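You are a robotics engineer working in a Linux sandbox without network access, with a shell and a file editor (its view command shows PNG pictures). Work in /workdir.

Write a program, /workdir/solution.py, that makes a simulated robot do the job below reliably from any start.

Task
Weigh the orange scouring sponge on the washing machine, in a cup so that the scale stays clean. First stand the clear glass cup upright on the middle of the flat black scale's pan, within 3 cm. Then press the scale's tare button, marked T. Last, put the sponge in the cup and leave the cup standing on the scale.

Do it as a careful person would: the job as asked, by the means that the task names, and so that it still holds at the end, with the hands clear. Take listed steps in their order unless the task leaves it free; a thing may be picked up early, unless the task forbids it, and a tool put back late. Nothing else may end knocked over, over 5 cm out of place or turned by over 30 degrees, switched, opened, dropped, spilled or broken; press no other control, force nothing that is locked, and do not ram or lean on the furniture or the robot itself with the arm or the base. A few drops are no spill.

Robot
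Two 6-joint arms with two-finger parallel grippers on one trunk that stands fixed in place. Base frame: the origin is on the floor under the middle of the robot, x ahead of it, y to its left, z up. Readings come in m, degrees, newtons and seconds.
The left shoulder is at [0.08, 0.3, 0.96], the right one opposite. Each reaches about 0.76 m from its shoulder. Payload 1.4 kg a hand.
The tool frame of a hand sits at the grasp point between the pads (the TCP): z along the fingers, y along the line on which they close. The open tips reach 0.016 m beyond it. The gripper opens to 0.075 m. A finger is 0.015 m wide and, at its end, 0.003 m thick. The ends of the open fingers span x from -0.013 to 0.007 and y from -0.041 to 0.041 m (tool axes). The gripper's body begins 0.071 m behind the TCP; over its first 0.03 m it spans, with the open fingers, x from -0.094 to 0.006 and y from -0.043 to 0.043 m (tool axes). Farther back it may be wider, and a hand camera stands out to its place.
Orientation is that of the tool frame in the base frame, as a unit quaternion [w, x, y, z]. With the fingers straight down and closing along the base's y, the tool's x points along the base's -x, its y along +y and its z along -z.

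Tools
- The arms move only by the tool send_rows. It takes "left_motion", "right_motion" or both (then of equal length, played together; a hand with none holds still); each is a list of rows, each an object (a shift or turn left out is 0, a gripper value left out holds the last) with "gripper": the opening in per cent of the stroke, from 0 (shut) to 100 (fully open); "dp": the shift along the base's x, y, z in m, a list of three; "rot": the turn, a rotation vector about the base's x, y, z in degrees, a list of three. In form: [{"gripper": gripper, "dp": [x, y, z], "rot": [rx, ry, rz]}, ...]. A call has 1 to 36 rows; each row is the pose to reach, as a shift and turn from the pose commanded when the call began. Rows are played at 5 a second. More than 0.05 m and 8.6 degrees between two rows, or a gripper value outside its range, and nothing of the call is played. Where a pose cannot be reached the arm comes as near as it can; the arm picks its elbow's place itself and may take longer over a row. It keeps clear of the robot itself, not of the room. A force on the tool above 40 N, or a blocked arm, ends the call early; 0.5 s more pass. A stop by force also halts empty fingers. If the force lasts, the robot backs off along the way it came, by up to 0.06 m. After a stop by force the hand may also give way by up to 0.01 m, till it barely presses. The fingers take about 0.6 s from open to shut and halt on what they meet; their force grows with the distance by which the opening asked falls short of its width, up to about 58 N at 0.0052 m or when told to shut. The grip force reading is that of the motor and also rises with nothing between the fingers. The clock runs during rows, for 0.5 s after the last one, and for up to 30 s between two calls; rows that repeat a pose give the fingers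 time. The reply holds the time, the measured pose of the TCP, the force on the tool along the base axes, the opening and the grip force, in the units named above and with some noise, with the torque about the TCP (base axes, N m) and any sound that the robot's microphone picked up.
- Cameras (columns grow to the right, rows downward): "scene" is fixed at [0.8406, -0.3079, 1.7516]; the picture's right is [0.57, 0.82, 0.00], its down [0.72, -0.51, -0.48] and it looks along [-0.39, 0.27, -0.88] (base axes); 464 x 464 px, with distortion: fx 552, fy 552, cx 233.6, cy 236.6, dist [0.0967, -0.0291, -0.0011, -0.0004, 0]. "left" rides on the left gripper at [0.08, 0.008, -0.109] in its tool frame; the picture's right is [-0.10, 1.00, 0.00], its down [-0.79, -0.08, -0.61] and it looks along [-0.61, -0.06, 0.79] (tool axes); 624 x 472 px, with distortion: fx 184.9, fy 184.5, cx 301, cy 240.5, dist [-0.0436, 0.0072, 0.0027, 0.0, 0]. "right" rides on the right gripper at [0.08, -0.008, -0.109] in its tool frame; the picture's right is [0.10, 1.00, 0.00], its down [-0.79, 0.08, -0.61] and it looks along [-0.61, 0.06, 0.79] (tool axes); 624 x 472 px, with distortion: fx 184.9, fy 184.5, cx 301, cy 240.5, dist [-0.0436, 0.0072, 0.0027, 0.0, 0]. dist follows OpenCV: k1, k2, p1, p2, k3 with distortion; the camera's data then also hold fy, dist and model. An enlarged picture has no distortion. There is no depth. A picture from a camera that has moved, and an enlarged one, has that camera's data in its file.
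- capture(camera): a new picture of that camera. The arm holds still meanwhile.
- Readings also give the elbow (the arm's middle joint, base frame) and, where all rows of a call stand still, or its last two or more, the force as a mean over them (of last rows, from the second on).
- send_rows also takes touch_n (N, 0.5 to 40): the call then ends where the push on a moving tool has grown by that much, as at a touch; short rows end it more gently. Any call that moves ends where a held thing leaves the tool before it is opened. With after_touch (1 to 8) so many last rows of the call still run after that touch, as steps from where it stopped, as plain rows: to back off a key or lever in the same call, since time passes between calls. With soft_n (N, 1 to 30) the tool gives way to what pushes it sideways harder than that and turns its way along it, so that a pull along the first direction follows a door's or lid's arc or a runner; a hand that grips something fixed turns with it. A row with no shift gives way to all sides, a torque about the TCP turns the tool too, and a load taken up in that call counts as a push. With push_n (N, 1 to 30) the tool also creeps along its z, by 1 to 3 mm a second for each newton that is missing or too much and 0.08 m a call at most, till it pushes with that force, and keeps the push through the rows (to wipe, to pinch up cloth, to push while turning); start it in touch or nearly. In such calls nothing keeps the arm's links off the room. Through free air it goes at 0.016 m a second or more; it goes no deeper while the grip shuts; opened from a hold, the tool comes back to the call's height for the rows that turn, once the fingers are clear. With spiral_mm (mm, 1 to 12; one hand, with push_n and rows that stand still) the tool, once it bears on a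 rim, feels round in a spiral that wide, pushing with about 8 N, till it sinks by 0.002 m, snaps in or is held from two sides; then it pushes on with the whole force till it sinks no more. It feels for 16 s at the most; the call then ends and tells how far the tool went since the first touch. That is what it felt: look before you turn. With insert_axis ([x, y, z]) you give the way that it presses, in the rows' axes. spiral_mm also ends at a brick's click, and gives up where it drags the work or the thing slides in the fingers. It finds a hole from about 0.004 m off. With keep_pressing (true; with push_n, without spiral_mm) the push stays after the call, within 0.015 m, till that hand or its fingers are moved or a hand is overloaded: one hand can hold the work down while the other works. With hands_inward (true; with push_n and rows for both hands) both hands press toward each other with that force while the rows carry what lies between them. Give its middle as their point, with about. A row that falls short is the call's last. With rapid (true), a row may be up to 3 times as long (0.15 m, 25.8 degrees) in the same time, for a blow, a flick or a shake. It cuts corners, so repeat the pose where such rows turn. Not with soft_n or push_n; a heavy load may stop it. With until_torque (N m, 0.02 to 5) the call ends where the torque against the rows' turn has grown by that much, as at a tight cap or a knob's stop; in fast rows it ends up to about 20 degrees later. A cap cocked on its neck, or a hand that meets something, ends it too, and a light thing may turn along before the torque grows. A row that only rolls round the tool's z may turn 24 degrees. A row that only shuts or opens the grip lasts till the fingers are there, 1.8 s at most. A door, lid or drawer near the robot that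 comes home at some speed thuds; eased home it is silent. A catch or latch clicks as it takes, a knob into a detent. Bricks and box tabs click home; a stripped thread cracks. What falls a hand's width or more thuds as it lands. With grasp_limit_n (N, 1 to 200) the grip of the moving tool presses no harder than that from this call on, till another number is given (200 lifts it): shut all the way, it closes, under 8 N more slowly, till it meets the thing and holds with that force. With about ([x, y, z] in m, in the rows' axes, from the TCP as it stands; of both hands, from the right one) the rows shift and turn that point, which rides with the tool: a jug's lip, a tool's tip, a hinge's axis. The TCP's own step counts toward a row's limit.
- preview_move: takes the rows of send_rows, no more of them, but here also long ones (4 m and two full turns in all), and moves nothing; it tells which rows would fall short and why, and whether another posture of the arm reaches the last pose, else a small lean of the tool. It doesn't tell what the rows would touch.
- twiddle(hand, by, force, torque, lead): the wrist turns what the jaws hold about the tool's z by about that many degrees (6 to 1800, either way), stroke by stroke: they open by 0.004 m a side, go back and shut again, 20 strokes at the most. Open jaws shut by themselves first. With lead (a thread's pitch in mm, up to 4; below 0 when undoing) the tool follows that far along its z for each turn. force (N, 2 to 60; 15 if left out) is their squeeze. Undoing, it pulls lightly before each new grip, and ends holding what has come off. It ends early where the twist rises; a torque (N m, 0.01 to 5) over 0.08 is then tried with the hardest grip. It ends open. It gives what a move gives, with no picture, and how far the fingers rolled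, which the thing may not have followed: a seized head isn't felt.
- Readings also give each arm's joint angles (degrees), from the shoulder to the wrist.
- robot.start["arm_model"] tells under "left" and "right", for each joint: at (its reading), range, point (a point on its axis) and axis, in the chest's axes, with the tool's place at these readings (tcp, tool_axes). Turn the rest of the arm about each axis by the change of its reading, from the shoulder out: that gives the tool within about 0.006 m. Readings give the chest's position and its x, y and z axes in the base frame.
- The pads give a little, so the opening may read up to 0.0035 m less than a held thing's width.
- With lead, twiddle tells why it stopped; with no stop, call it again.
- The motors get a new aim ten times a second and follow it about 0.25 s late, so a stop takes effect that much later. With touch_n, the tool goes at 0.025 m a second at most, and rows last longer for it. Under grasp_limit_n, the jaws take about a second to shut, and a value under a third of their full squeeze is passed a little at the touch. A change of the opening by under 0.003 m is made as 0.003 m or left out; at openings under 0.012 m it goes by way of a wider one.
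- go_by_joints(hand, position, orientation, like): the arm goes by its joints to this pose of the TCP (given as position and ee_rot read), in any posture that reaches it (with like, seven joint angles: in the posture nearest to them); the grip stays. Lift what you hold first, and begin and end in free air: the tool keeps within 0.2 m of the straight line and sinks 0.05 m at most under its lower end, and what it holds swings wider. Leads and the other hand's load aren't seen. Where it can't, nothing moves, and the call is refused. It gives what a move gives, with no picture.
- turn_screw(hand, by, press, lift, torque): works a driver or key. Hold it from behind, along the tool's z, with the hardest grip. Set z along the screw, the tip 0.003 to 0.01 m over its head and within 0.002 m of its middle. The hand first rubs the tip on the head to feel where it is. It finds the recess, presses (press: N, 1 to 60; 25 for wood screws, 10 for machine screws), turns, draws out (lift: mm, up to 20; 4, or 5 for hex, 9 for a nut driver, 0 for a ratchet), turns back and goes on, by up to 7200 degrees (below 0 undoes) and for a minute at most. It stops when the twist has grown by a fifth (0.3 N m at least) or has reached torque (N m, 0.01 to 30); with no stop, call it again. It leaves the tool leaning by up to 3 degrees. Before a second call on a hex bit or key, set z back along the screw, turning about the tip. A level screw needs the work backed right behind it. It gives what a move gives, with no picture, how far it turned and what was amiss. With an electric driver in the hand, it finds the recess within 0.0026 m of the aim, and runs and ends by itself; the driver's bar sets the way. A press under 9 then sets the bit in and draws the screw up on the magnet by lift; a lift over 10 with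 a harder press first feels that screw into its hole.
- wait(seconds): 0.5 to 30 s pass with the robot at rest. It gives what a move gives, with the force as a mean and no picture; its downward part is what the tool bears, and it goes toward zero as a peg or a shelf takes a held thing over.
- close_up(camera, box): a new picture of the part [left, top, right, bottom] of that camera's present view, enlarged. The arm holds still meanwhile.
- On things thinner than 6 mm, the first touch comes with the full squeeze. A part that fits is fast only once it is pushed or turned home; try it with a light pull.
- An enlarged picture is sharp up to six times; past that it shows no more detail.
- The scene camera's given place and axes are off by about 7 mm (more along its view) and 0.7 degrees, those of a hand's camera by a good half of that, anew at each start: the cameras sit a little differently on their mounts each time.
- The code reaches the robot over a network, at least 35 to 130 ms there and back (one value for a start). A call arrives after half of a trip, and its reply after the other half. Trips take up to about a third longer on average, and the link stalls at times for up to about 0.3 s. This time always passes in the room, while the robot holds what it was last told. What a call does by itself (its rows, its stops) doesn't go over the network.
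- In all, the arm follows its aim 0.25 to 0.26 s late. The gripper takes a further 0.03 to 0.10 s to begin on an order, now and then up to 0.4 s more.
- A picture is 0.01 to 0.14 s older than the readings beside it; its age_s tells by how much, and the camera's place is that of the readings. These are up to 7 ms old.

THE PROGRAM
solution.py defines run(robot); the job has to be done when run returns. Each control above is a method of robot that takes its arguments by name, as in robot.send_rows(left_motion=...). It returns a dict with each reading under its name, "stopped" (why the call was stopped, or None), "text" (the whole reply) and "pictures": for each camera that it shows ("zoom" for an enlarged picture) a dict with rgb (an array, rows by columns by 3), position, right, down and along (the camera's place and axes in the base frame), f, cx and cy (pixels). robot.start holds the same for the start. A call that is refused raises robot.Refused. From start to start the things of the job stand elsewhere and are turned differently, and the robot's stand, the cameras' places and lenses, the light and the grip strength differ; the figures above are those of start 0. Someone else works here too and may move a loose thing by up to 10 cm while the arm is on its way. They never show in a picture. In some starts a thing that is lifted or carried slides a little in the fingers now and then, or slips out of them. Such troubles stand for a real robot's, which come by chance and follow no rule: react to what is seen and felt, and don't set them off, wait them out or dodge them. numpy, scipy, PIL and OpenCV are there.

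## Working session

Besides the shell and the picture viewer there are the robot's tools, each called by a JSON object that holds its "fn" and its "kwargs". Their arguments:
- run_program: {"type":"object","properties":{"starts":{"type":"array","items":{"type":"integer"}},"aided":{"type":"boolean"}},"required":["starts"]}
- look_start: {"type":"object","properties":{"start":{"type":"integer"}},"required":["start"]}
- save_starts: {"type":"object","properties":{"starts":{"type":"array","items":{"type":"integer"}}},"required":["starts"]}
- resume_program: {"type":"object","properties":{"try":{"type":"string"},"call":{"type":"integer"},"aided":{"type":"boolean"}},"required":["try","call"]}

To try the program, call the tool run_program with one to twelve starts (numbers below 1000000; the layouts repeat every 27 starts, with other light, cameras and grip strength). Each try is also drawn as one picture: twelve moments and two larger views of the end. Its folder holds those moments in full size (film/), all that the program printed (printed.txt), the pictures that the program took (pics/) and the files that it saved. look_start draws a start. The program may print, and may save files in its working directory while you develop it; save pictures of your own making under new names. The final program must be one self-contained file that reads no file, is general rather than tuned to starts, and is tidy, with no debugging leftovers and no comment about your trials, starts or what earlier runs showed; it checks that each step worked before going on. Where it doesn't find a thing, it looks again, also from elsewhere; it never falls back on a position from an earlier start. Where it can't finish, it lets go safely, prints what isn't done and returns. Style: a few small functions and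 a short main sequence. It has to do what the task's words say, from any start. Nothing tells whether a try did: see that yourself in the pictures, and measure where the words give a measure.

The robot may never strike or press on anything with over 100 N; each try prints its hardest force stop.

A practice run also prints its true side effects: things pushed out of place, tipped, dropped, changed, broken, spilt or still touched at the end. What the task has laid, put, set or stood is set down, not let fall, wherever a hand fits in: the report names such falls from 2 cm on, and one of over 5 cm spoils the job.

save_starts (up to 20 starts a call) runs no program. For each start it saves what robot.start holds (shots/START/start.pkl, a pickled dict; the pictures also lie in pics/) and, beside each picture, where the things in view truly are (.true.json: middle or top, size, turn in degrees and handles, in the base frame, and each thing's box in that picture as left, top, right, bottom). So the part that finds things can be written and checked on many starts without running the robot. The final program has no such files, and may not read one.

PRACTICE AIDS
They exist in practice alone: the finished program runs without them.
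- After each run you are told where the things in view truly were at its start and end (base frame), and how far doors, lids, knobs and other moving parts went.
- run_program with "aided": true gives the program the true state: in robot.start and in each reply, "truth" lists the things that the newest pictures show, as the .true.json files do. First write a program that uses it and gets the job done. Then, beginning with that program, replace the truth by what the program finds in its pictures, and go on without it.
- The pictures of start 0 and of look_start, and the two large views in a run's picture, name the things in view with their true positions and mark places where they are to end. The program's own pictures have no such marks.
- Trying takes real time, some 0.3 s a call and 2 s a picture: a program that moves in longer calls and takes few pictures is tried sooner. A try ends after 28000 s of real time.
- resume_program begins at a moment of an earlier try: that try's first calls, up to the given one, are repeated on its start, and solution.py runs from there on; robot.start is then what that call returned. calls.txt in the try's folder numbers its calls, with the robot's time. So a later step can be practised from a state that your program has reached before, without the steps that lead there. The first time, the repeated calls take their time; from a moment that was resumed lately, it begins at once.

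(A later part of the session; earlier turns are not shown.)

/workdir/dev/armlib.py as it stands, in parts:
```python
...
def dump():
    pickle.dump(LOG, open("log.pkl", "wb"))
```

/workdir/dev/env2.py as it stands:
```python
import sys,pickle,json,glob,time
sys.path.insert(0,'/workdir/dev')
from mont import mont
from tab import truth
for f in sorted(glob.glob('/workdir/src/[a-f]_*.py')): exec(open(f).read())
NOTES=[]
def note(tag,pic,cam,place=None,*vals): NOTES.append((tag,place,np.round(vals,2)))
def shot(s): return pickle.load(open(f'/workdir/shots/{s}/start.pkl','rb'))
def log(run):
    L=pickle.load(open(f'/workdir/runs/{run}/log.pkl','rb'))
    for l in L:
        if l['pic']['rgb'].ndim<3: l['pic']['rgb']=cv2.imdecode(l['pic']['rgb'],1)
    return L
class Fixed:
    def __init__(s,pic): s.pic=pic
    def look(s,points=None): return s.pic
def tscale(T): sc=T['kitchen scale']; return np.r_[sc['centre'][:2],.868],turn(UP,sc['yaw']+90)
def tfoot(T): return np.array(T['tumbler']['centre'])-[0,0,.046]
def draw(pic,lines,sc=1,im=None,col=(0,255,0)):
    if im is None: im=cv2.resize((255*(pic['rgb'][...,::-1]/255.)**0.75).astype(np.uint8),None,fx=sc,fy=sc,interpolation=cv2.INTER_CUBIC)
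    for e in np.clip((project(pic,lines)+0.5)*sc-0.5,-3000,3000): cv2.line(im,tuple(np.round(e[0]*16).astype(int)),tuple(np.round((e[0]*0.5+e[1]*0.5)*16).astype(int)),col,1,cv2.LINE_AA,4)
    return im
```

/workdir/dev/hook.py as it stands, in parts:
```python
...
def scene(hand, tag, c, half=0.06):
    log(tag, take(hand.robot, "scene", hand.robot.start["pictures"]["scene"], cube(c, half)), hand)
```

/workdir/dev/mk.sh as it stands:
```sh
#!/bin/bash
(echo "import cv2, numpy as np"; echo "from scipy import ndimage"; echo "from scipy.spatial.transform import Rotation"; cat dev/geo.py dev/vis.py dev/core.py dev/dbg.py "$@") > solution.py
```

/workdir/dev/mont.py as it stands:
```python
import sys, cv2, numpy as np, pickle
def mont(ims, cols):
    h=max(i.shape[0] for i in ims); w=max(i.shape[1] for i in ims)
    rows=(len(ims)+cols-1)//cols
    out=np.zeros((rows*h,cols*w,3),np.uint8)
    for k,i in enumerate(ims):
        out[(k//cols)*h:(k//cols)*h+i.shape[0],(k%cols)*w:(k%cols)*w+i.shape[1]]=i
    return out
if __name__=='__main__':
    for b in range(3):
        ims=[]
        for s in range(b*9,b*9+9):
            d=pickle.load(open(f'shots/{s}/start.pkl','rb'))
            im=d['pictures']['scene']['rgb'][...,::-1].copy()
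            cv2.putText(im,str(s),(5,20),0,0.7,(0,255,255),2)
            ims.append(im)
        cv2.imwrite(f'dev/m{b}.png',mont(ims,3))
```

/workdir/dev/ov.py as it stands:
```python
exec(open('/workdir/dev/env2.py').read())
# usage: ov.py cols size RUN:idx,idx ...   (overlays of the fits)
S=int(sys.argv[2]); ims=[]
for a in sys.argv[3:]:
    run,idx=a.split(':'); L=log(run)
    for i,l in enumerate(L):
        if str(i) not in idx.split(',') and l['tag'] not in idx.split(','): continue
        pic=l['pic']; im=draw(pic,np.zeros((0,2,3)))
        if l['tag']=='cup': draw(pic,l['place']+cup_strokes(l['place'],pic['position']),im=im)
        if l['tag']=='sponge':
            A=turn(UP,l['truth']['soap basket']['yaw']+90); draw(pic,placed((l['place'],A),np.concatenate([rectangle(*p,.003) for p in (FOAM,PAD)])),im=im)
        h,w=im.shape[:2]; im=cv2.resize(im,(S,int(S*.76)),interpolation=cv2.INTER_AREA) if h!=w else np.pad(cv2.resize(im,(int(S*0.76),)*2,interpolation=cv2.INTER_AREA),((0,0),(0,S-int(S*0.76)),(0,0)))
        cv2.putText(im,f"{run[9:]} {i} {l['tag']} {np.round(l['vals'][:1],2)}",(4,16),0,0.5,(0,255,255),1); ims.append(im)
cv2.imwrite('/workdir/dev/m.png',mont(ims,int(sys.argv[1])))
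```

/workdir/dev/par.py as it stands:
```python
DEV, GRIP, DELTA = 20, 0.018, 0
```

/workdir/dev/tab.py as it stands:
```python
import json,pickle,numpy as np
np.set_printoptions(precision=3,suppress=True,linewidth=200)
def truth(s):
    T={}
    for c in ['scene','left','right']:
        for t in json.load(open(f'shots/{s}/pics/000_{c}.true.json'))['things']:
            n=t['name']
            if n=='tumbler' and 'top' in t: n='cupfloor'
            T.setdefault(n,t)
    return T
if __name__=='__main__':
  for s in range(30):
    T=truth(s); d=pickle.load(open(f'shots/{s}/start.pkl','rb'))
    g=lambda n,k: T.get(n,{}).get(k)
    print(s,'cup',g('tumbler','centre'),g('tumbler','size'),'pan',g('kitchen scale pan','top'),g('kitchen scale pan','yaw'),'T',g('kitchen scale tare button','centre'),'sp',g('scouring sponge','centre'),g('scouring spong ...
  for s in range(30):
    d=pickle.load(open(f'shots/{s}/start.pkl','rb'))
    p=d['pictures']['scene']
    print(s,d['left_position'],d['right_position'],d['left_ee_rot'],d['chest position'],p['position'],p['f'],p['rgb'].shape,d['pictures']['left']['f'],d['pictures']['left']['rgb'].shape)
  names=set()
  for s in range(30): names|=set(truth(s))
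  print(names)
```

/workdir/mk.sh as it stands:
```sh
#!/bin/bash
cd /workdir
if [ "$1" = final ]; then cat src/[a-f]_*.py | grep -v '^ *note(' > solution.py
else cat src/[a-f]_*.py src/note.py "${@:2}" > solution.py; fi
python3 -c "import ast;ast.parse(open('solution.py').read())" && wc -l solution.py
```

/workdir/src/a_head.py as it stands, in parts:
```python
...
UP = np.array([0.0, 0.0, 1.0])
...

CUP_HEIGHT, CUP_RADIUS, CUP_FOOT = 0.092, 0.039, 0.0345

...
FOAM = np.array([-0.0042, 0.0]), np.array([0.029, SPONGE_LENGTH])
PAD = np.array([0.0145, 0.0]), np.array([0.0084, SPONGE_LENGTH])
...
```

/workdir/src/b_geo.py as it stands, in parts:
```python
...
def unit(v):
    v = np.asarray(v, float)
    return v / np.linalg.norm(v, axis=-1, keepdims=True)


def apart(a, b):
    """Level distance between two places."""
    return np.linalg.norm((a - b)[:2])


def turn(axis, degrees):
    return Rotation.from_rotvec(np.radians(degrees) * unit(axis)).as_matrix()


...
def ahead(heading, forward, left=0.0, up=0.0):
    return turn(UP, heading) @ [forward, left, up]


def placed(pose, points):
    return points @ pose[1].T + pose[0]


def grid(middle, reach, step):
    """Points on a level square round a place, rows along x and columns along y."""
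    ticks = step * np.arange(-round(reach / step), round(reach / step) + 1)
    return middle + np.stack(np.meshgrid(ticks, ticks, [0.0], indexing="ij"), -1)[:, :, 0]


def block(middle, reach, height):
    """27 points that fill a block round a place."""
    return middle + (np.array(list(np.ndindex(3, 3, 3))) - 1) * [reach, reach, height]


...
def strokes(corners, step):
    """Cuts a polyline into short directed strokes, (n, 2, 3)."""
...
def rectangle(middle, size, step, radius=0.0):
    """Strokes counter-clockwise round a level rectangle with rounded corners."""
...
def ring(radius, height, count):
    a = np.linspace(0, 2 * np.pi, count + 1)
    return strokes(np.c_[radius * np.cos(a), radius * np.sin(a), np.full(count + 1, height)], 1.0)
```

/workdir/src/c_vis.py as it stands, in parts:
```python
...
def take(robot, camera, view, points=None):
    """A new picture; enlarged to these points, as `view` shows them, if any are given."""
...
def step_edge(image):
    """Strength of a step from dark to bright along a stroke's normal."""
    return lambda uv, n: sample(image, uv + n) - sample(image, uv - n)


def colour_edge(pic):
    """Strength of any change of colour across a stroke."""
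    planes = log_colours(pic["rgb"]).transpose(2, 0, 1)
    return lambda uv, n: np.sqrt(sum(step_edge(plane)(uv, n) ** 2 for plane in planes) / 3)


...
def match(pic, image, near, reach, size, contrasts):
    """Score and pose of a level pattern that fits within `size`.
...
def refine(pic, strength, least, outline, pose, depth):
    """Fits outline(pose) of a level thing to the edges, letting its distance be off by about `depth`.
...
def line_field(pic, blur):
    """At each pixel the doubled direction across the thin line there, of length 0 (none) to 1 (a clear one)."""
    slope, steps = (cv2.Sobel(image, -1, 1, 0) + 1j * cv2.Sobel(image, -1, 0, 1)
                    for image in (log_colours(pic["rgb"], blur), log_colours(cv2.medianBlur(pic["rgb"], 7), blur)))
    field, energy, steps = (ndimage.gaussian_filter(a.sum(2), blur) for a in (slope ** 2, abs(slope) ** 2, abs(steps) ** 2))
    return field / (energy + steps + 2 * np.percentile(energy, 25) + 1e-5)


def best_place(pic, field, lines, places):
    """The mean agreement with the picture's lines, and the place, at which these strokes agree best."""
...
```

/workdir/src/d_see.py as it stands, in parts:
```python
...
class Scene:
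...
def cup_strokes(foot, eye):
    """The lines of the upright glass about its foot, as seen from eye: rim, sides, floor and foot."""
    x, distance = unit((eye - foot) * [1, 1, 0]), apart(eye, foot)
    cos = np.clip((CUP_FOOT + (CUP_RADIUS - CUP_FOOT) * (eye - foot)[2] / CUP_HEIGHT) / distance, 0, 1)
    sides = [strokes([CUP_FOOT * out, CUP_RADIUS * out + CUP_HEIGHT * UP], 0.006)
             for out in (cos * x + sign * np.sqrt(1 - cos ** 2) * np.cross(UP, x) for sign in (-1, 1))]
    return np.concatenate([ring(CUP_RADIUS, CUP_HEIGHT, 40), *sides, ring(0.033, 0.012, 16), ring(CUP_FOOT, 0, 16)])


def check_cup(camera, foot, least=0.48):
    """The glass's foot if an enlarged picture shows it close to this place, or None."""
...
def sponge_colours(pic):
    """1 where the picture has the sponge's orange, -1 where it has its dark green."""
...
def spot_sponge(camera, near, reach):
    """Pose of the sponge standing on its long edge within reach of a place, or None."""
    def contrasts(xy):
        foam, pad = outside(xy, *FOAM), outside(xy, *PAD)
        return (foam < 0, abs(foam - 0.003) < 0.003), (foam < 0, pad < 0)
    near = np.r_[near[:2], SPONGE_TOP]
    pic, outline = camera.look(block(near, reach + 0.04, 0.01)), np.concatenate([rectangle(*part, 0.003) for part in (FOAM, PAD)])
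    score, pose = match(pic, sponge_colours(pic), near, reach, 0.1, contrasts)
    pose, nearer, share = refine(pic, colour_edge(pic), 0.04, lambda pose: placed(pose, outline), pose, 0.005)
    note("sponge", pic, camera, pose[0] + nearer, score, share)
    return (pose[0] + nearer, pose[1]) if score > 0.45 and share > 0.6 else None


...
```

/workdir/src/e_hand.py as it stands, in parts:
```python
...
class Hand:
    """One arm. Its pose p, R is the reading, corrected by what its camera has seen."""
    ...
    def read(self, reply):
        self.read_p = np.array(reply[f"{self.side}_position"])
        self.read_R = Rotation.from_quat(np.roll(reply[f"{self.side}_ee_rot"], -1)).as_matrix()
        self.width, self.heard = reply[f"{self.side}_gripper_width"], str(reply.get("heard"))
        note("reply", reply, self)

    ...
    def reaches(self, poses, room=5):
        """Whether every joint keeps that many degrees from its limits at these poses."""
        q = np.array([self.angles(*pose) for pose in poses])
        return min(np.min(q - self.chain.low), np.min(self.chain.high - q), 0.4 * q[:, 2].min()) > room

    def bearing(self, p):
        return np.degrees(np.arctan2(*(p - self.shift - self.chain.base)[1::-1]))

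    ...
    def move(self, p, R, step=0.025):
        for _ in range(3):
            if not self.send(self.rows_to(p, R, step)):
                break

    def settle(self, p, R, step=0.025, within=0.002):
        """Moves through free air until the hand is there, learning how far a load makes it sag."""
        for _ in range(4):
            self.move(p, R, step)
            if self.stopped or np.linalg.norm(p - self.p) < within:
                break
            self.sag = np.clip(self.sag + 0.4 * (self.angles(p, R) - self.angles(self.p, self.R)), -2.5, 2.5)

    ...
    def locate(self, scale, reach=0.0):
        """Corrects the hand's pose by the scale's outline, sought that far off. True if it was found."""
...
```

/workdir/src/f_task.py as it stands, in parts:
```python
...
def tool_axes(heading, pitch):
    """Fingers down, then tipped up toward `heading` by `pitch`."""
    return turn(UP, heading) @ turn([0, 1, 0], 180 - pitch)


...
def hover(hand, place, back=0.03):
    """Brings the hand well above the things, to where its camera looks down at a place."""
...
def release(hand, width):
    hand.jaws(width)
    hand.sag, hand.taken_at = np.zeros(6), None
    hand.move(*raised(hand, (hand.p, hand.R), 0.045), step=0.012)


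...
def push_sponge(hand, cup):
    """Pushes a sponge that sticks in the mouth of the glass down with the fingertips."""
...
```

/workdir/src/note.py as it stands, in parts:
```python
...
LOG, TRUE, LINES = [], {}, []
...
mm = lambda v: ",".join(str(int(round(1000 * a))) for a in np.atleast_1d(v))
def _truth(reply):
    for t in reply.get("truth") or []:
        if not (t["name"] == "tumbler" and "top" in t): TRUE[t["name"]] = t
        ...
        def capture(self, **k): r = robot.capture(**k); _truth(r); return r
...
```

View /workdir/dev/m.png

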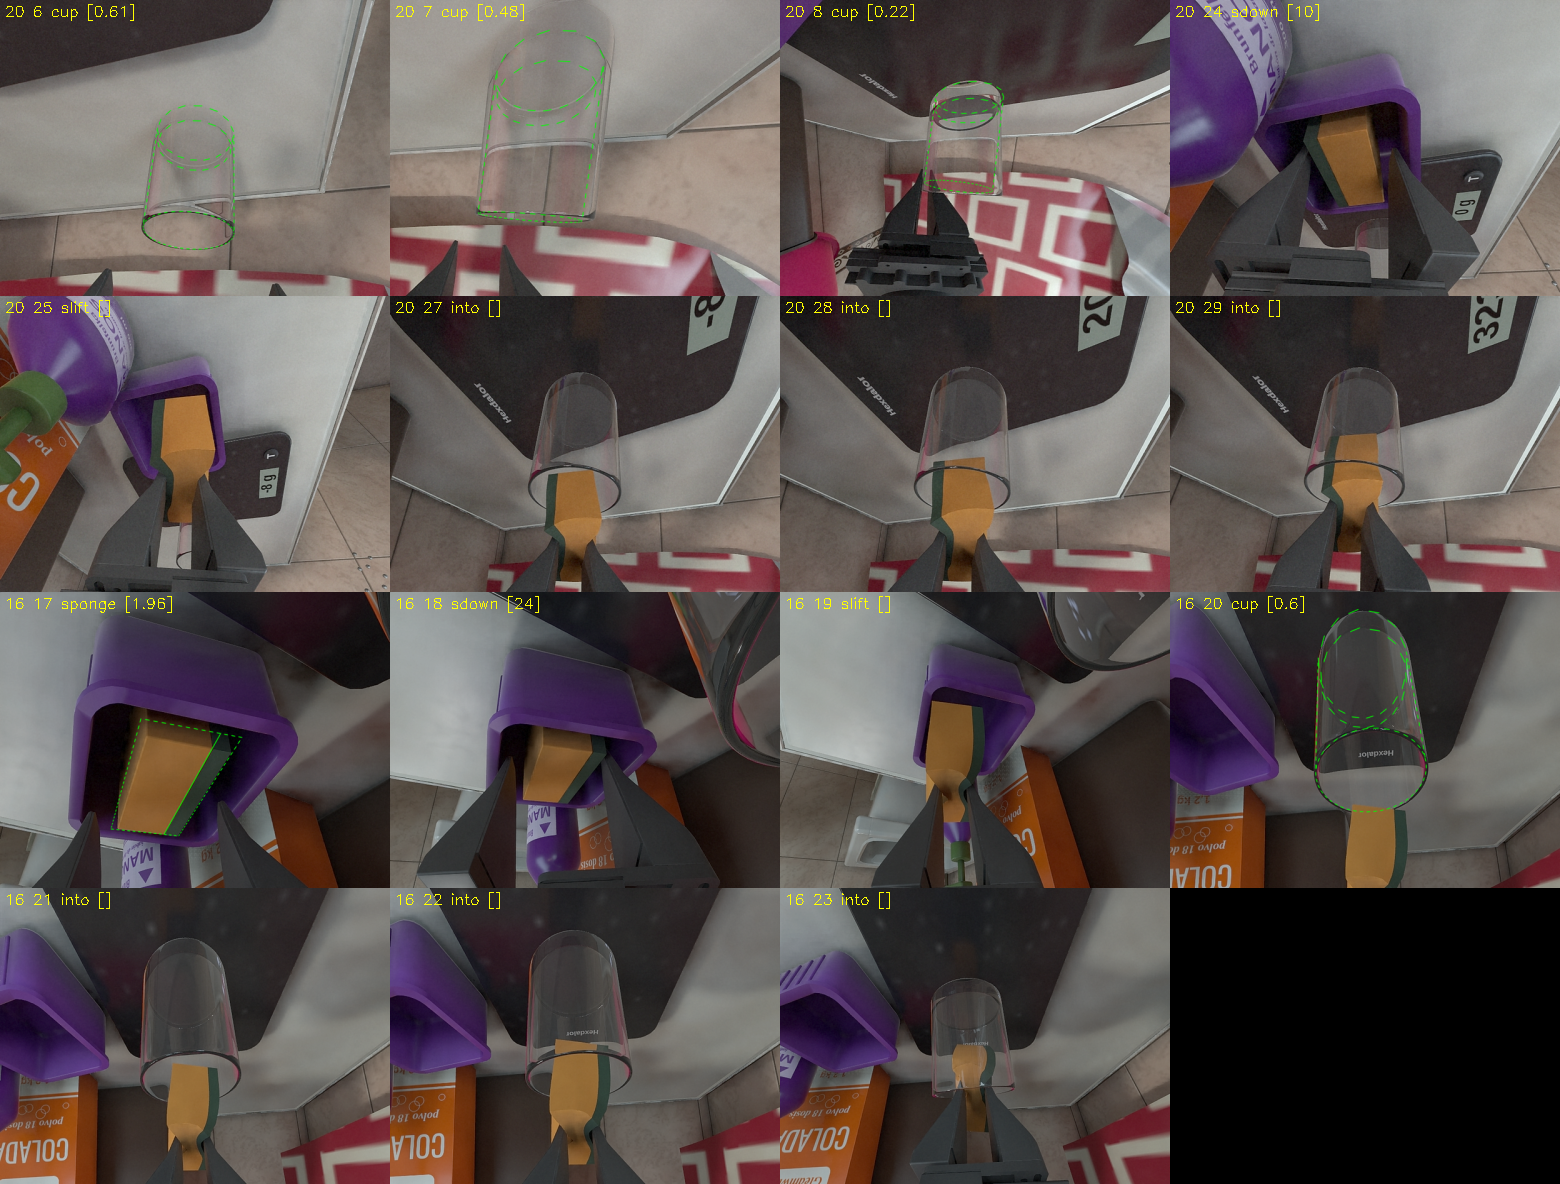

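```bash
cd /workdir
grep -n "" runs/016_start16/calls.txt | sed -n '56,72p' | tr '\n' ';'; cat > dev/e10.py <<'E'


def tr(hand):
    hand.read(hand.robot.capture(camera=hand.side)) if False else _truth(hand.robot.wait(seconds=0.5))
    return np.array(TRUE["scouring sponge"]["centre"]), np.array(TRUE["tumbler"]["centre"]) + [0, 0, 0.046]
def st(hand, tag, rim0, heading):
    sp, rim = tr(hand); A = turn(UP, heading); c = np.array(TRUE["scouring sponge"]["corners"]) @ A
    d = c[0] - c[1] + c[3] - c[2]
    print(tag, "sp", mm(A.T @ (sp - rim)), "ang", round(np.degrees(np.arctan2(d[2], d[0]))), "top", mm(TRUE["scouring sponge"]["top_z"] - rim[2]), "cup", mm(A.T @ (rim - rim0)), TRUE["tumbler"]["tilt"], "tcp", mm(A.T @ (hand.p - rim0)))
def run(robot):
    robot.start["pictures"] = {s: take(robot, s, None) for s in ("scene", "left", "right")}
    hand = Hand(robot, SIDE)
    sp, rim0 = tr(hand); heading = hand.bearing(rim0); inside = hand.R.T @ (sp - hand.p)
    R = tool_axes(heading, PITCH); goal = rim0 + ahead(heading, DX, DY, 0.058); p = goal - R @ inside
    print("reach", hand.reaches([(p, R), (p - 0.06 * UP, R)]))
    hand.move(np.r_[(0.75 * hand.p + 0.25 * p)[:2], p[2]], tool_axes(heading, min(PITCH, 45)), step=0.015)
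    hand.settle(p, R)
    for _ in range(2):
        p = hand.p + goal - tr(hand)[0]; hand.settle(p, R, within=0.001)
    st(hand, "over", rim0, heading); scene = Scene(robot)
    for z in DOWN:
        hand.move(p + (z - 0.058) * UP, R, step=0.004); st(hand, f"z{z}", rim0, heading)
        note("into", scene.look(block(rim0, 0.05, 0.05)), scene)
    note("into", hand.look(block(rim0, 0.05, 0.05)), hand)
    release(hand, 0.044); st(hand, "free", rim0, heading)
    note("into", scene.look(block(rim0, 0.05, 0.05)), scene)
    push_sponge(hand, tr(hand)[1] - CUP_HEIGHT * UP + hand.p - hand.p); st(hand, "poked", rim0, heading)
    pickle.dump(LOG, open("log.pkl", "wb"))
E
echo 'SIDE, PITCH, DX, DY, DOWN = "left", 24, 0, 0, (0.025, 0.01, -0.005, -0.02)' > dev/par.py; bash mk.sh dbg dev/e10.py dev/par.py
```

```text
56:56 84.5 s send_rows;57:57 84.6 s close_up;58:58 85.7 s send_rows;59:59 86.9 s send_rows;60:60 89.5 s send_rows;61:61 89.6 s close_up;62:62 94.0 s send_rows;63:63 96.3 s send_rows;64:64 96.4 s close_up;65:65 99.7 s send_rows;66:66 99.8 s close_up;67:67 101.9 s send_rows;68:68 101.9 s close_up;69:69 105.7 s send_rows;70:70 105.8 s close_up;71:71 107.2 s send_rows;72:72 109.2 s send_rows;876 solution.py
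```

```bash
cd /workdir && python3 - <<'E'
s=open('dev/e10.py').read()
s=s.replace('''    sp, rim0 = tr(hand); heading''','''    sc = TRUE["kitchen scale"]; scale = np.r_[sc["centre"][:2], 0.868], turn(UP, sc["yaw"] + 90)
    hand.move(hand.p + [-0.01, 0, 0.05], hand.R); hover(hand, scale[0] + 0.0, 0.1) if False else None
    hand.move(np.r_[scale[0][:2], 1.06] - ahead(hand.bearing(scale[0]), 0.08), tool_axes(hand.bearing(scale[0]), 35)); print(hand.locate(scale, 0.035))
    sp, rim0 = tr(hand); heading''').replace("    hand.move(np.r_[(0.75 * hand.p + 0.25 * p)[:2], p[2]], tool_axes(heading, min(PITCH, 45)), step=0.015)\n","")
open('dev/e10.py','w').write(s)
E
bash mk.sh dbg dev/e10.py dev/par.py
```

```text
878 solution.py
```

{"fn": "resume_program", "kwargs": {"try": "016_start16", "call": 61, "aided": true}}

```text
start 16: the program ran to its end; ended at 149 s after 47 calls; force stops 0; side effects: none; picture: runs/017_start16/film.png
truly, at the start (base frame, m): tumbler middle [0.591, 0.476, 0.896], turned -40.0 degrees; kitchen scale pan top [0.528, 0.32, 0.868], turned -90.0 degrees; kitchen scale tare button middle [0.424, 0.265, 0.869], slid to -0.0 (shut 0.0, open 0.002); scouring sponge middle [0.534, 0.173, 0.884]; tumbler top [0.591, 0.476, 0.862], turned -40.0 degrees; kitchen scale middle [0.51, 0.32, 0.859], turned -90.0 degrees; washing machine programme dial middle [0.349, 0.305, 0.768], turned to 0.0 degrees (shut 0.0, open 300.0); soap basket middle [0.535, 0.172, 0.88], turned -78.0 degrees; detergent drawer middle [0.407, 0.503, 0.767], slid to -0.0 (shut 0.0, open 0.13); washing machine start button middle [0.353, 0.055, 0.776], slid to -0.0 (shut 0.0, open 0.004); hand soap bottle middle [0.58, 0.072, 0.922], turned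 -90.0 degrees; hand soap pump middle [0.58, 0.054, 1.025], slid to -0.0 (shut 0.0, open 0.013); washing powder box middle [0.667, 0.078, 0.956], turned -90.0 degrees; washing machine door middle [0.346, 0.304, 0.455], turned to -0.0 degrees (shut 0.0, open 92.0); rag box middle [0.815, 0.165, 0.951], turned -90.0 degrees
truly, at the end (base frame, m): tumbler middle [0.53, 0.311, 0.914], turned -57.0 degrees; kitchen scale pan top [0.528, 0.32, 0.868], turned -90.0 degrees; kitchen scale tare button middle [0.424, 0.265, 0.869], slid to -0.0 (shut 0.0, open 0.002); scouring sponge middle [0.53, 0.311, 0.915]; tumbler top [0.53, 0.311, 0.88], turned -57.0 degrees; kitchen scale middle [0.51, 0.32, 0.859], turned -90.0 degrees; soap basket middle [0.535, 0.172, 0.88], turned -78.0 degrees; hand soap pump middle [0.58, 0.054, 1.025], slid to -0.0 (shut 0.0, open 0.013); hand soap bottle middle [0.58, 0.072, 0.922], turned -90.0 degrees; washing powder box middle [0.667, 0.078, 0.956], turned -90.0 degrees; washing machine programme dial middle [0.349, 0.305, 0.768], turned to 0.0 degrees (shut 0.0, open 300.0); detergent drawer middle [0.407, 0.503, 0.767], slid to -0.0 (shut 0.0, open 0.13); rag box middle [0.815, 0.165, 0.951], turned -90.0 degrees; large basin middle [0.801, 0.164, 1.213], turned -90.0 degrees; washing machine start button middle [0.353, 0.055, 0.776], slid to -0.0 (shut 0.0, open 0.004)
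truly, parts that move: kitchen scale tare button slides from 0 (shut) to 2 (open) mm: -0 at the start, -0 to 2 on the way, -0 at the end; washing machine programme dial turns from 0 (shut) to 300 (open) degrees: 0 at the start, 0 to 0 on the way, 0 at the end; detergent drawer slides from 0 (shut) to 130 (open) mm: -0 at the start, -0 to -0 on the way, -0 at the end; washing machine start button slides from 0 (shut) to 4 (open) mm: -0 at the start, -0 to -0 on the way, -0 at the end; hand soap pump slides from 0 (shut) to 13 (open) mm: -0 at the start, -0 to -0 on the way, -0 at the end; washing machine door turns from 0 (shut) to 92 (open) degrees: -0 at the start, -0 to -0 on the way, -0 at the end
True
reach False
over sp 7,0,59 ang -9 top 91 cup 0,0,0 0 tcp -18,1,103
z0.025 sp -14,0,27 ang 28 top 59 cup 0,0,0 0 tcp -33,1,69
z0.01 sp -11,0,20 ang 27 top 53 cup 0,0,0 0 tcp -28,1,60
z-0.005 sp -9,0,2 ang 10 top 40 cup -5,1,3 6 tcp -24,0,44
z-0.02 sp -11,0,-18 ang -17 top 23 cup -14,1,7 16 tcp -16,0,32
free sp 0,0,-34 ang -1 top 2 cup 3,-2,0 0 tcp -41,-1,73
poked sp 0,0,-45 ang 7 top -10 cup 3,-2,0 0 tcp -5,-2,58
```

```bash
cd /workdir && python3 - <<'E'
s=open('dev/e10.py').read()
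a=s.index('def st(')
s=s[:a]+'''def st(hand, rim0, heading):
    sp, rim = tr(hand); A = turn(UP, heading)
    return f"sp {mm(A.T @ (sp - rim))} h{mm(TRUE['scouring sponge']['top_z'] - sp[2])} cup {mm((A.T @ (rim - rim0))[:2])} {TRUE['tumbler']['tilt']}d"
def run(robot):
    robot.start["pictures"] = {s: take(robot, s, None) for s in ("scene", "left", "right")}
    hand = Hand(robot, SIDE)
    sp, rim0 = tr(hand); heading = hand.bearing(rim0); inside = hand.R.T @ (sp - hand.p); scene = Scene(robot)
    hand.move(hand.p + [-0.01, 0, 0.05], hand.R)
    for pitch, dx, dy in TRIALS:
        sp, rim0 = tr(hand)
        R = tool_axes(heading, pitch); goal = rim0 + ahead(heading, dx, dy, 0.052); p = goal - R @ inside
        hand.settle(p + 0.004 * UP, R)
        for _ in range(2):
            p = hand.p + goal - tr(hand)[0]; hand.settle(p, R, within=0.001)
        inside = hand.R.T @ (tr(hand)[0] - hand.p)
        out = [st(hand, rim0, heading)]
        for z in DOWN:
            hand.move(p + (z - 0.052) * UP, R, step=0.004); out.append(st(hand, rim0, heading))
        print(pitch, dx, dy, hand.reaches([(p, R), (p - 0.06 * UP, R)], 2), " | ".join(out), "off", mm(hand.p - p - (z - 0.052) * UP))
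        note("into", scene.look(block(rim0, 0.05, 0.05)), scene)
        hand.move(p + 0.005 * UP, R, step=0.008)
    pickle.dump(LOG, open("log.pkl", "wb"))
'''
open('dev/e10.py','w').write(s)
E
echo 'SIDE, TRIALS, DOWN = "left", [(32,0,0),(32,-0.004,0),(32,0.004,0),(32,0,0.005),(80,0,0),(80,0.006,0),(80,-0.006,0),(50,0,0)], (0.018, 0.004, -0.008)' > dev/par.py; bash mk.sh dbg dev/e10.py dev/par.py
```

```text
875 solution.py
```

{"fn": "resume_program", "kwargs": {"try": "016_start16", "call": 61, "aided": true}}

```text
start 16: the program ran to its end; ended at 325 s after 165 calls; force stops 0; side effects: old sponge is still touched; picture: runs/018_start16/film.png
truly, at the start (base frame, m): tumbler middle [0.591, 0.476, 0.896], turned -40.0 degrees; kitchen scale pan top [0.528, 0.32, 0.868], turned -90.0 degrees; kitchen scale tare button middle [0.424, 0.265, 0.869], slid to -0.0 (shut 0.0, open 0.002); scouring sponge middle [0.534, 0.173, 0.884]; tumbler top [0.591, 0.476, 0.862], turned -40.0 degrees; kitchen scale middle [0.51, 0.32, 0.859], turned -90.0 degrees; washing machine programme dial middle [0.349, 0.305, 0.768], turned to 0.0 degrees (shut 0.0, open 300.0); soap basket middle [0.535, 0.172, 0.88], turned -78.0 degrees; detergent drawer middle [0.407, 0.503, 0.767], slid to -0.0 (shut 0.0, open 0.13); washing machine start button middle [0.353, 0.055, 0.776], slid to -0.0 (shut 0.0, open 0.004); hand soap bottle middle [0.58, 0.072, 0.922], turned -90.0 degrees; hand soap pump middle [0.58, 0.054, 1.025], slid to -0.0 (shut 0.0, open 0.013); washing powder box middle [0.667, 0.078, 0.956], turned -90.0 degrees; washing machine door middle [0.346, 0.304, 0.455], turned to -0.0 degrees (shut 0.0, open 92.0); rag box middle [0.815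, 0.165, 0.951], turned -90.0 degrees
truly, at the end (base frame, m): tumbler middle [0.534, 0.313, 0.914], turned -53.0 degrees; kitchen scale pan top [0.528, 0.32, 0.868], turned -90.0 degrees; kitchen scale tare button middle [0.424, 0.265, 0.869], slid to -0.0 (shut 0.0, open 0.002); scouring sponge middle [0.534, 0.313, 1.021]; tumbler top [0.534, 0.313, 0.88], turned -53.0 degrees; kitchen scale middle [0.51, 0.32, 0.859], turned -90.0 degrees; soap basket middle [0.535, 0.172, 0.88], turned -78.0 degrees; hand soap pump middle [0.58, 0.054, 1.025], slid to -0.0 (shut 0.0, open 0.013); hand soap bottle middle [0.58, 0.072, 0.922], turned -90.0 degrees; washing powder box middle [0.667, 0.078, 0.956], turned -90.0 degrees; washing machine programme dial middle [0.349, 0.305, 0.768], turned to 0.0 degrees (shut 0.0, open 300.0); detergent drawer middle [0.407, 0.503, 0.767], slid to -0.0 (shut 0.0, open 0.13); rag box middle [0.815, 0.165, 0.951], turned -90.0 degrees; large basin middle [0.801, 0.164, 1.213], turned -90.0 degrees; washing machine start button middle [0.353, 0.055, 0.776], slid to -0.0 (shut 0.0, open 0.004)
truly, parts that move: kitchen scale tare button slides from 0 (shut) to 2 (open) mm: -0 at the start, -0 to -0 on the way, -0 at the end; washing machine programme dial turns from 0 (shut) to 300 (open) degrees: 0 at the start, 0 to 0 on the way, 0 at the end; detergent drawer slides from 0 (shut) to 130 (open) mm: -0 at the start, -0 to -0 on the way, -0 at the end; washing machine start button slides from 0 (shut) to 4 (open) mm: -0 at the start, -0 to -0 on the way, -0 at the end; hand soap pump slides from 0 (shut) to 13 (open) mm: -0 at the start, -0 to -0 on the way, -0 at the end; washing machine door turns from 0 (shut) to 92 (open)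 degrees: -0 at the start, -0 to -0 on the way, -0 at the end
32 0 0 True sp 0,1,52 h35 cup 0,0 0d | sp -1,1,20 h37 cup 0,0 0d | sp 0,1,10 h41 cup 1,0 1d | sp 0,2,5 h43 cup 4,-1 0d off 1,1,4
32 -0.004 0 True sp -3,0,52 h35 cup 0,0 0d | sp -3,0,21 h36 cup 0,0 0d | sp -3,-1,9 h41 cup 0,0 0d | sp -1,0,3 h42 cup 0,0 0d off 0,1,2
32 0.004 0 True sp 4,0,52 h35 cup 0,0 0d | sp 3,0,21 h37 cup 0,0 0d | sp 3,-1,10 h41 cup 3,0 4d | sp 7,-1,3 h44 cup 3,0 4d off 2,1,2
32 0 0.005 True sp 0,6,53 h35 cup 0,0 0d | sp 1,5,21 h37 cup 0,0 0d | sp 1,5,11 h41 cup 1,0 1d | sp 2,5,5 h44 cup 3,0 0d off 1,0,3
80 0 0 True sp 1,0,56 h46 cup 0,0 0d | sp 2,0,17 h46 cup 0,0 0d | sp 4,0,9 h45 cup 0,0 0d | sp 4,0,6 h45 cup 0,0 0d off 4,-1,11
80 0.006 0 True sp 6,1,59 h46 cup 0,0 0d | sp 6,1,15 h45 cup 0,0 0d | sp 6,1,7 h44 cup 0,0 0d | sp 6,1,7 h45 cup 3,0 0d off 4,0,10
80 -0.006 0 True sp -6,-1,52 h46 cup 0,0 0d | sp -4,-1,22 h45 cup 0,0 0d | sp -2,0,18 h46 cup 0,0 0d | sp 3,0,6 h45 cup -4,0 0d off 5,0,11
50 0 0 True sp 0,0,52 h43 cup 0,0 0d | sp -1,0,14 h43 cup 0,0 0d | sp 2,0,9 h44 cup 0,0 0d | sp 3,0,5 h45 cup 1,0 0d off 3,1,7
```

```bash
cd /workdir
python3 - <<'E'
exec(open('dev/env2.py').read())
L=log('016_start20'); l=L[7]; pic=l['pic']; ref=L[6]['place']
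f=line_field(pic,.8); h=unit((ref-pic['position'])*[1,1,0]); s=np.cross(UP,h)
lines=cup_strokes(ref,pic['position']); print(len(lines))
parts=dict(all=lines,rim=lines[:40],sides=lines[40:70],floor=lines[70:86],foot=lines[86:])
for d in range(-10,20,3):
    P=np.array([ref+h*d/1000+s*y/1000+UP*z/1000 for y in np.arange(-8,8.1,.5) for z in np.arange(-7,7.1,.5)])
    sc,b=best_place(pic,f,lines,P)
    print(d,round(sc,2),np.round(1000*np.array([(b-ref)@s,(b-ref)[2]]),1),{k:round(best_place(pic,f,v,b)[0],2) for k,v in parts.items() if k!='all'})
print(np.round(1000*np.array([(l['place']-ref)@h,(l['place']-ref)@s,(l['place']-ref)[2]]),1))
cv2.imwrite('dev/m.png',mont([draw(pic,np.zeros((0,2,3))),draw(pic,ref+lines)],2))
E
```

```text
102
-10 0.37 [-5.  0.] {'rim': np.float64(0.48), 'sides': np.float64(0.34), 'floor': np.float64(0.45), 'foot': np.float64(0.07)}
-7 0.44 [-6.5  0.5] {'rim': np.float64(0.5), 'sides': np.float64(0.55), 'floor': np.float64(0.37), 'foot': np.float64(0.14)}
-4 0.51 [-5.5  0. ] {'rim': np.float64(0.55), 'sides': np.float64(0.69), 'floor': np.float64(0.39), 'foot': np.float64(0.2)}
-1 0.49 [-5.  -0.5] {'rim': np.float64(0.56), 'sides': np.float64(0.72), 'floor': np.float64(0.24), 'foot': np.float64(0.14)}
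2 0.5 [-4.5 -0.5] {'rim': np.float64(0.58), 'sides': np.float64(0.74), 'floor': np.float64(0.15), 'foot': np.float64(0.2)}
5 0.46 [-4.5 -1.5] {'rim': np.float64(0.56), 'sides': np.float64(0.66), 'floor': np.float64(0.07), 'foot': np.float64(0.23)}
8 0.47 [-7.  0.] {'rim': np.float64(0.55), 'sides': np.float64(0.54), 'floor': np.float64(0.02), 'foot': np.float64(0.61)}
11 0.47 [-7.5 -1.5] {'rim': np.float64(0.57), 'sides': np.float64(0.5), 'floor': np.float64(0.01), 'foot': np.float64(0.62)}
14 0.44 [-1.5 -1.5] {'rim': np.float64(0.6), 'sides': np.float64(0.49), 'floor': np.float64(0.03), 'foot': np.float64(0.34)}
17 0.4 [-2. -2.] {'rim': np.float64(0.58), 'sides': np.float64(0.44), 'floor': np.float64(-0.01), 'foot': np.float64(0.27)}
[10.  -7.1 -0.8]
```

View /workdir/dev/m.png

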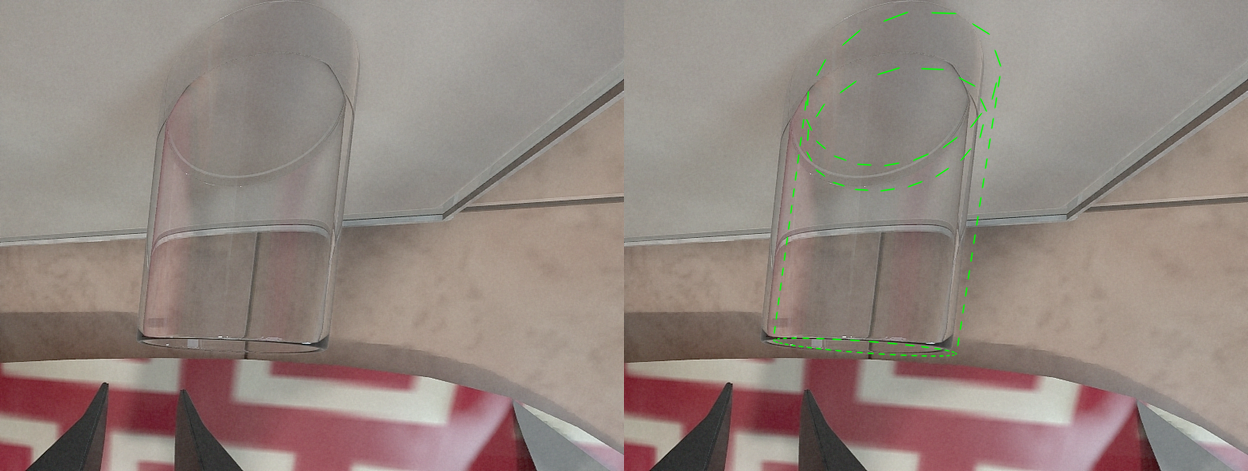

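```bash
cd /workdir && cat > dev/t6.py <<'E'
exec(open('dev/env2.py').read())
C=[]
for run in ('016_start16','016_start20'):
    for i,l in enumerate(log(run)):
        if l['tag']=='cup' and l['truth']['tumbler']['tilt']<1 and l['vals'][0]>.45 and 'p' in l and len(C)<13: C.append((l['pic'],line_field(l['pic'],.8),l['place'] if (run,i)!=('016_start20',7) else l['place']-.012*unit((l['place']-l['pic']['position'])*[1,1,0])))
for run in ('014_start13','014_start5'):
    for l in log(run):
        if l['tag'] in('view','far','pre'):
            check_cup(Fixed(l['pic']),tfoot(l['truth'])); C.append((l['pic'],line_field(l['pic'],.8),NOTES[-1][1]))
def model(foot,eye,rt,rb,rf,zf,rr,H):
    x,distance=unit((eye-foot)*[1,1,0]),apart(eye,foot)
    cos=np.clip((rb+(rt-rb)*(eye-foot)[2]/H)/distance,0,1)
    sides=[strokes([rb*o,rt*o+H*UP],.006) for o in (cos*x+s*np.sqrt(1-cos**2)*np.cross(UP,x) for s in(-1,1))]
    ft=ring(rb,0,32); ft=ft[ft.mean(1)@x>0]
    return np.concatenate([ring(rr,H,40),*sides,ring(rf,zf,20),ft])
def fit(pic,f,p,par):
    L=model(p,pic['position'],*par); s=unit(p-pic['position'])
    for step in (.001,.001,.0005): sc,p=best_place(pic,f,L,grid(p+step*s*np.arange(-3,4,1.5)[:,None,None,None],step,step/2))
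    return sc,p
par=np.array([.0395,.035,.032,.012,.039,.092])
tot=lambda par:np.mean([fit(*c,par)[0] for c in C]); best=tot(par); print(len(C),best)
for d in (.001,.0005):
  for rep in range(2):
    for k in (0,1,2,3,5):
        for sg in (1,-1):
            q=par.copy(); q[k]+=sg*d; t=tot(q)
            if t>best: best,par=t,q; break
  C=[(a,b,fit(a,b,c,par)[1]) for a,b,c in C]; best=tot(par); print(par,best)
E
python3 dev/t6.py
```

```text
21 0.6313066726665205
[0.04  0.034 0.032 0.01  0.039 0.093] 0.6608084065661276
[0.039 0.034 0.032 0.01  0.039 0.093] 0.6613103363473652
```

```bash
cd /workdir && python3 - <<'E'
s=open('src/d_see.py').read()
s=s.replace('''    return np.concatenate([ring(CUP_RADIUS, CUP_HEIGHT, 40), *sides, ring(0.033, 0.012, 16), ring(CUP_FOOT, 0, 16)])''','''    base = ring(CUP_FOOT, 0, 32)
    return np.concatenate([ring(CUP_RADIUS, CUP_HEIGHT, 40), *sides, ring(0.032, 0.01, 20), base[base.mean(1) @ x > 0]])''')
s=s.replace('''    pic, outline = camera.look(block(near, reach + 0.04, 0.01)), np.concatenate([rectangle(*part, 0.003) for part in (FOAM, PAD)])
    score, pose = match(pic, sponge_colours(pic), near, reach, 0.1, contrasts)
    pose, nearer, share = refine(pic, colour_edge(pic), 0.04, lambda pose: placed(pose, outline), pose, 0.005)
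''','''    pic = camera.look(block(near, reach + 0.04, 0.01))
    colours, red = sponge_colours(pic), cv2.GaussianBlur(pic["rgb"][..., 0].astype(np.float32), (0, 0), 1.0)
    red = np.minimum(red / np.percentile(np.r_[red[colours > 0], 255], 85), 1.2)
    score, pose = match(pic, np.where(colours > 0, red ** 2, colours), near, reach, 0.1, contrasts)
    outline = rectangle(*FOAM, 0.002)[:, ::-1]
    pose, nearer, share = refine(pic, step_edge(red), 0.02, lambda pose: placed(pose, outline), pose, 0.003)
''')
open('src/d_see.py','w').write(s)
s=open('src/a_head.py').read()
s=s.replace("0.092, 0.039, 0.0345","0.0925, 0.039, 0.0342")
open('src/a_head.py','w').write(s)
E
cat > dev/t7.py <<'E'
exec(open('dev/env2.py').read())
ims=[]
for run in sys.argv[1:]:
  for i,l in enumerate(log(run)):
    if l['tag'] in ('sview','spre') or l['tag']=='sponge' and 'p' in l:
        c=np.r_[l['truth']['scouring sponge']['centre'][:2],.916] if 'place' not in l else l['place']; r=spot_sponge(Fixed(l['pic']),c,.03); n=NOTES[-1]
        print(run,i,np.round(1000*(n[1]-[c[0],c[1],.916])),n[2])
        if r: im=draw(l['pic'],placed(r,np.concatenate([rectangle(*p,.003) for p in (FOAM,PAD)]))); ims.append(cv2.resize(im,(390,295),interpolation=cv2.INTER_AREA))
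cv2.imwrite('dev/m.png',mont(ims,4))
E
python3 dev/t7.py 014_start13 014_start5 014_start1 015_start13 016_start16 016_start20; python3 - <<'E'
exec(open('/workdir/dev/env2.py').read())
o=[]
for s in range(0,40,1):
    T=truth(s); r=spot_sponge(Fixed(shot(s)['pictures']['scene']),np.array(T['kitchen scale']['centre']),.33)
    o.append(f"{s}:{'-' if r is None else round(1000*apart(r[0],np.array(T['scouring sponge']['centre'])))}/{NOTES[-1][2][0]}/{NOTES[-1][2][1]}")
print(' '.join(o))
E
```

```text
014_start13 10 [-5. -3. -1.] [1.85 0.99]
014_start13 11 [ 2.  2. -2.] [1.21 1.  ]
014_start5 12 [ 5.  7. -3.] [1.91 0.99]
014_start5 13 [-1.  8. -2.] [0.84 0.82]
014_start1 10 [-1.  4.  0.] [1.71 0.98]
015_start13 0 [-3.  2. -1.] [1.81 0.99]
015_start13 1 [-8. -2.  3.] [1.89 0.93]
016_start16 16 [ 1. -0. -4.] [1.87 1.  ]
016_start16 17 [  9. -15.  -1.] [2.01 0.94]
016_start20 22 [ 1.  0. -5.] [1.88 0.99]
016_start20 23 [ 8.  5. -4.] [1.94 0.99]
0:5/1.39/1.0 1:5/0.99/0.94 2:11/1.07/0.85 3:29/0.84/0.89 4:20/1.44/1.0 5:9/0.51/0.99 6:7/1.36/0.86 7:6/0.5/1.0 8:12/1.23/1.0 9:12/1.7/1.0 10:13/1.34/0.99 11:10/1.03/0.85 12:7/0.81/0.95 13:12/0.95/1.0 14:24/1.55/1.0 15:15/1.41/1.0 16:11/1.15/0.9 17:8/1.72/0.89 18:8/1.54/0.86 19:6/1.48/1.0 20:14/1.78/1.0 21:2/0.62/0.67 22:5/1.78/1.0 23:20/1.06/1.0 24:3/1.75/1.0 25:3/1.65/1.0 26:7/1.79/1.0 27:16/1.58/1.0 28:2/1.19/1.0 29:8/1.2/0.98 30:20/1.11/0.98 31:2/1.42/1.0 32:4/1.66/0.99 33:23/1.22/1.0 34:5/0.95/0.98 35:22/0.94/0.96 36:8/1.78/1.0 37:8/1.41/1.0 38:21/1.06/0.99 39:5/1.61/0.85
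```

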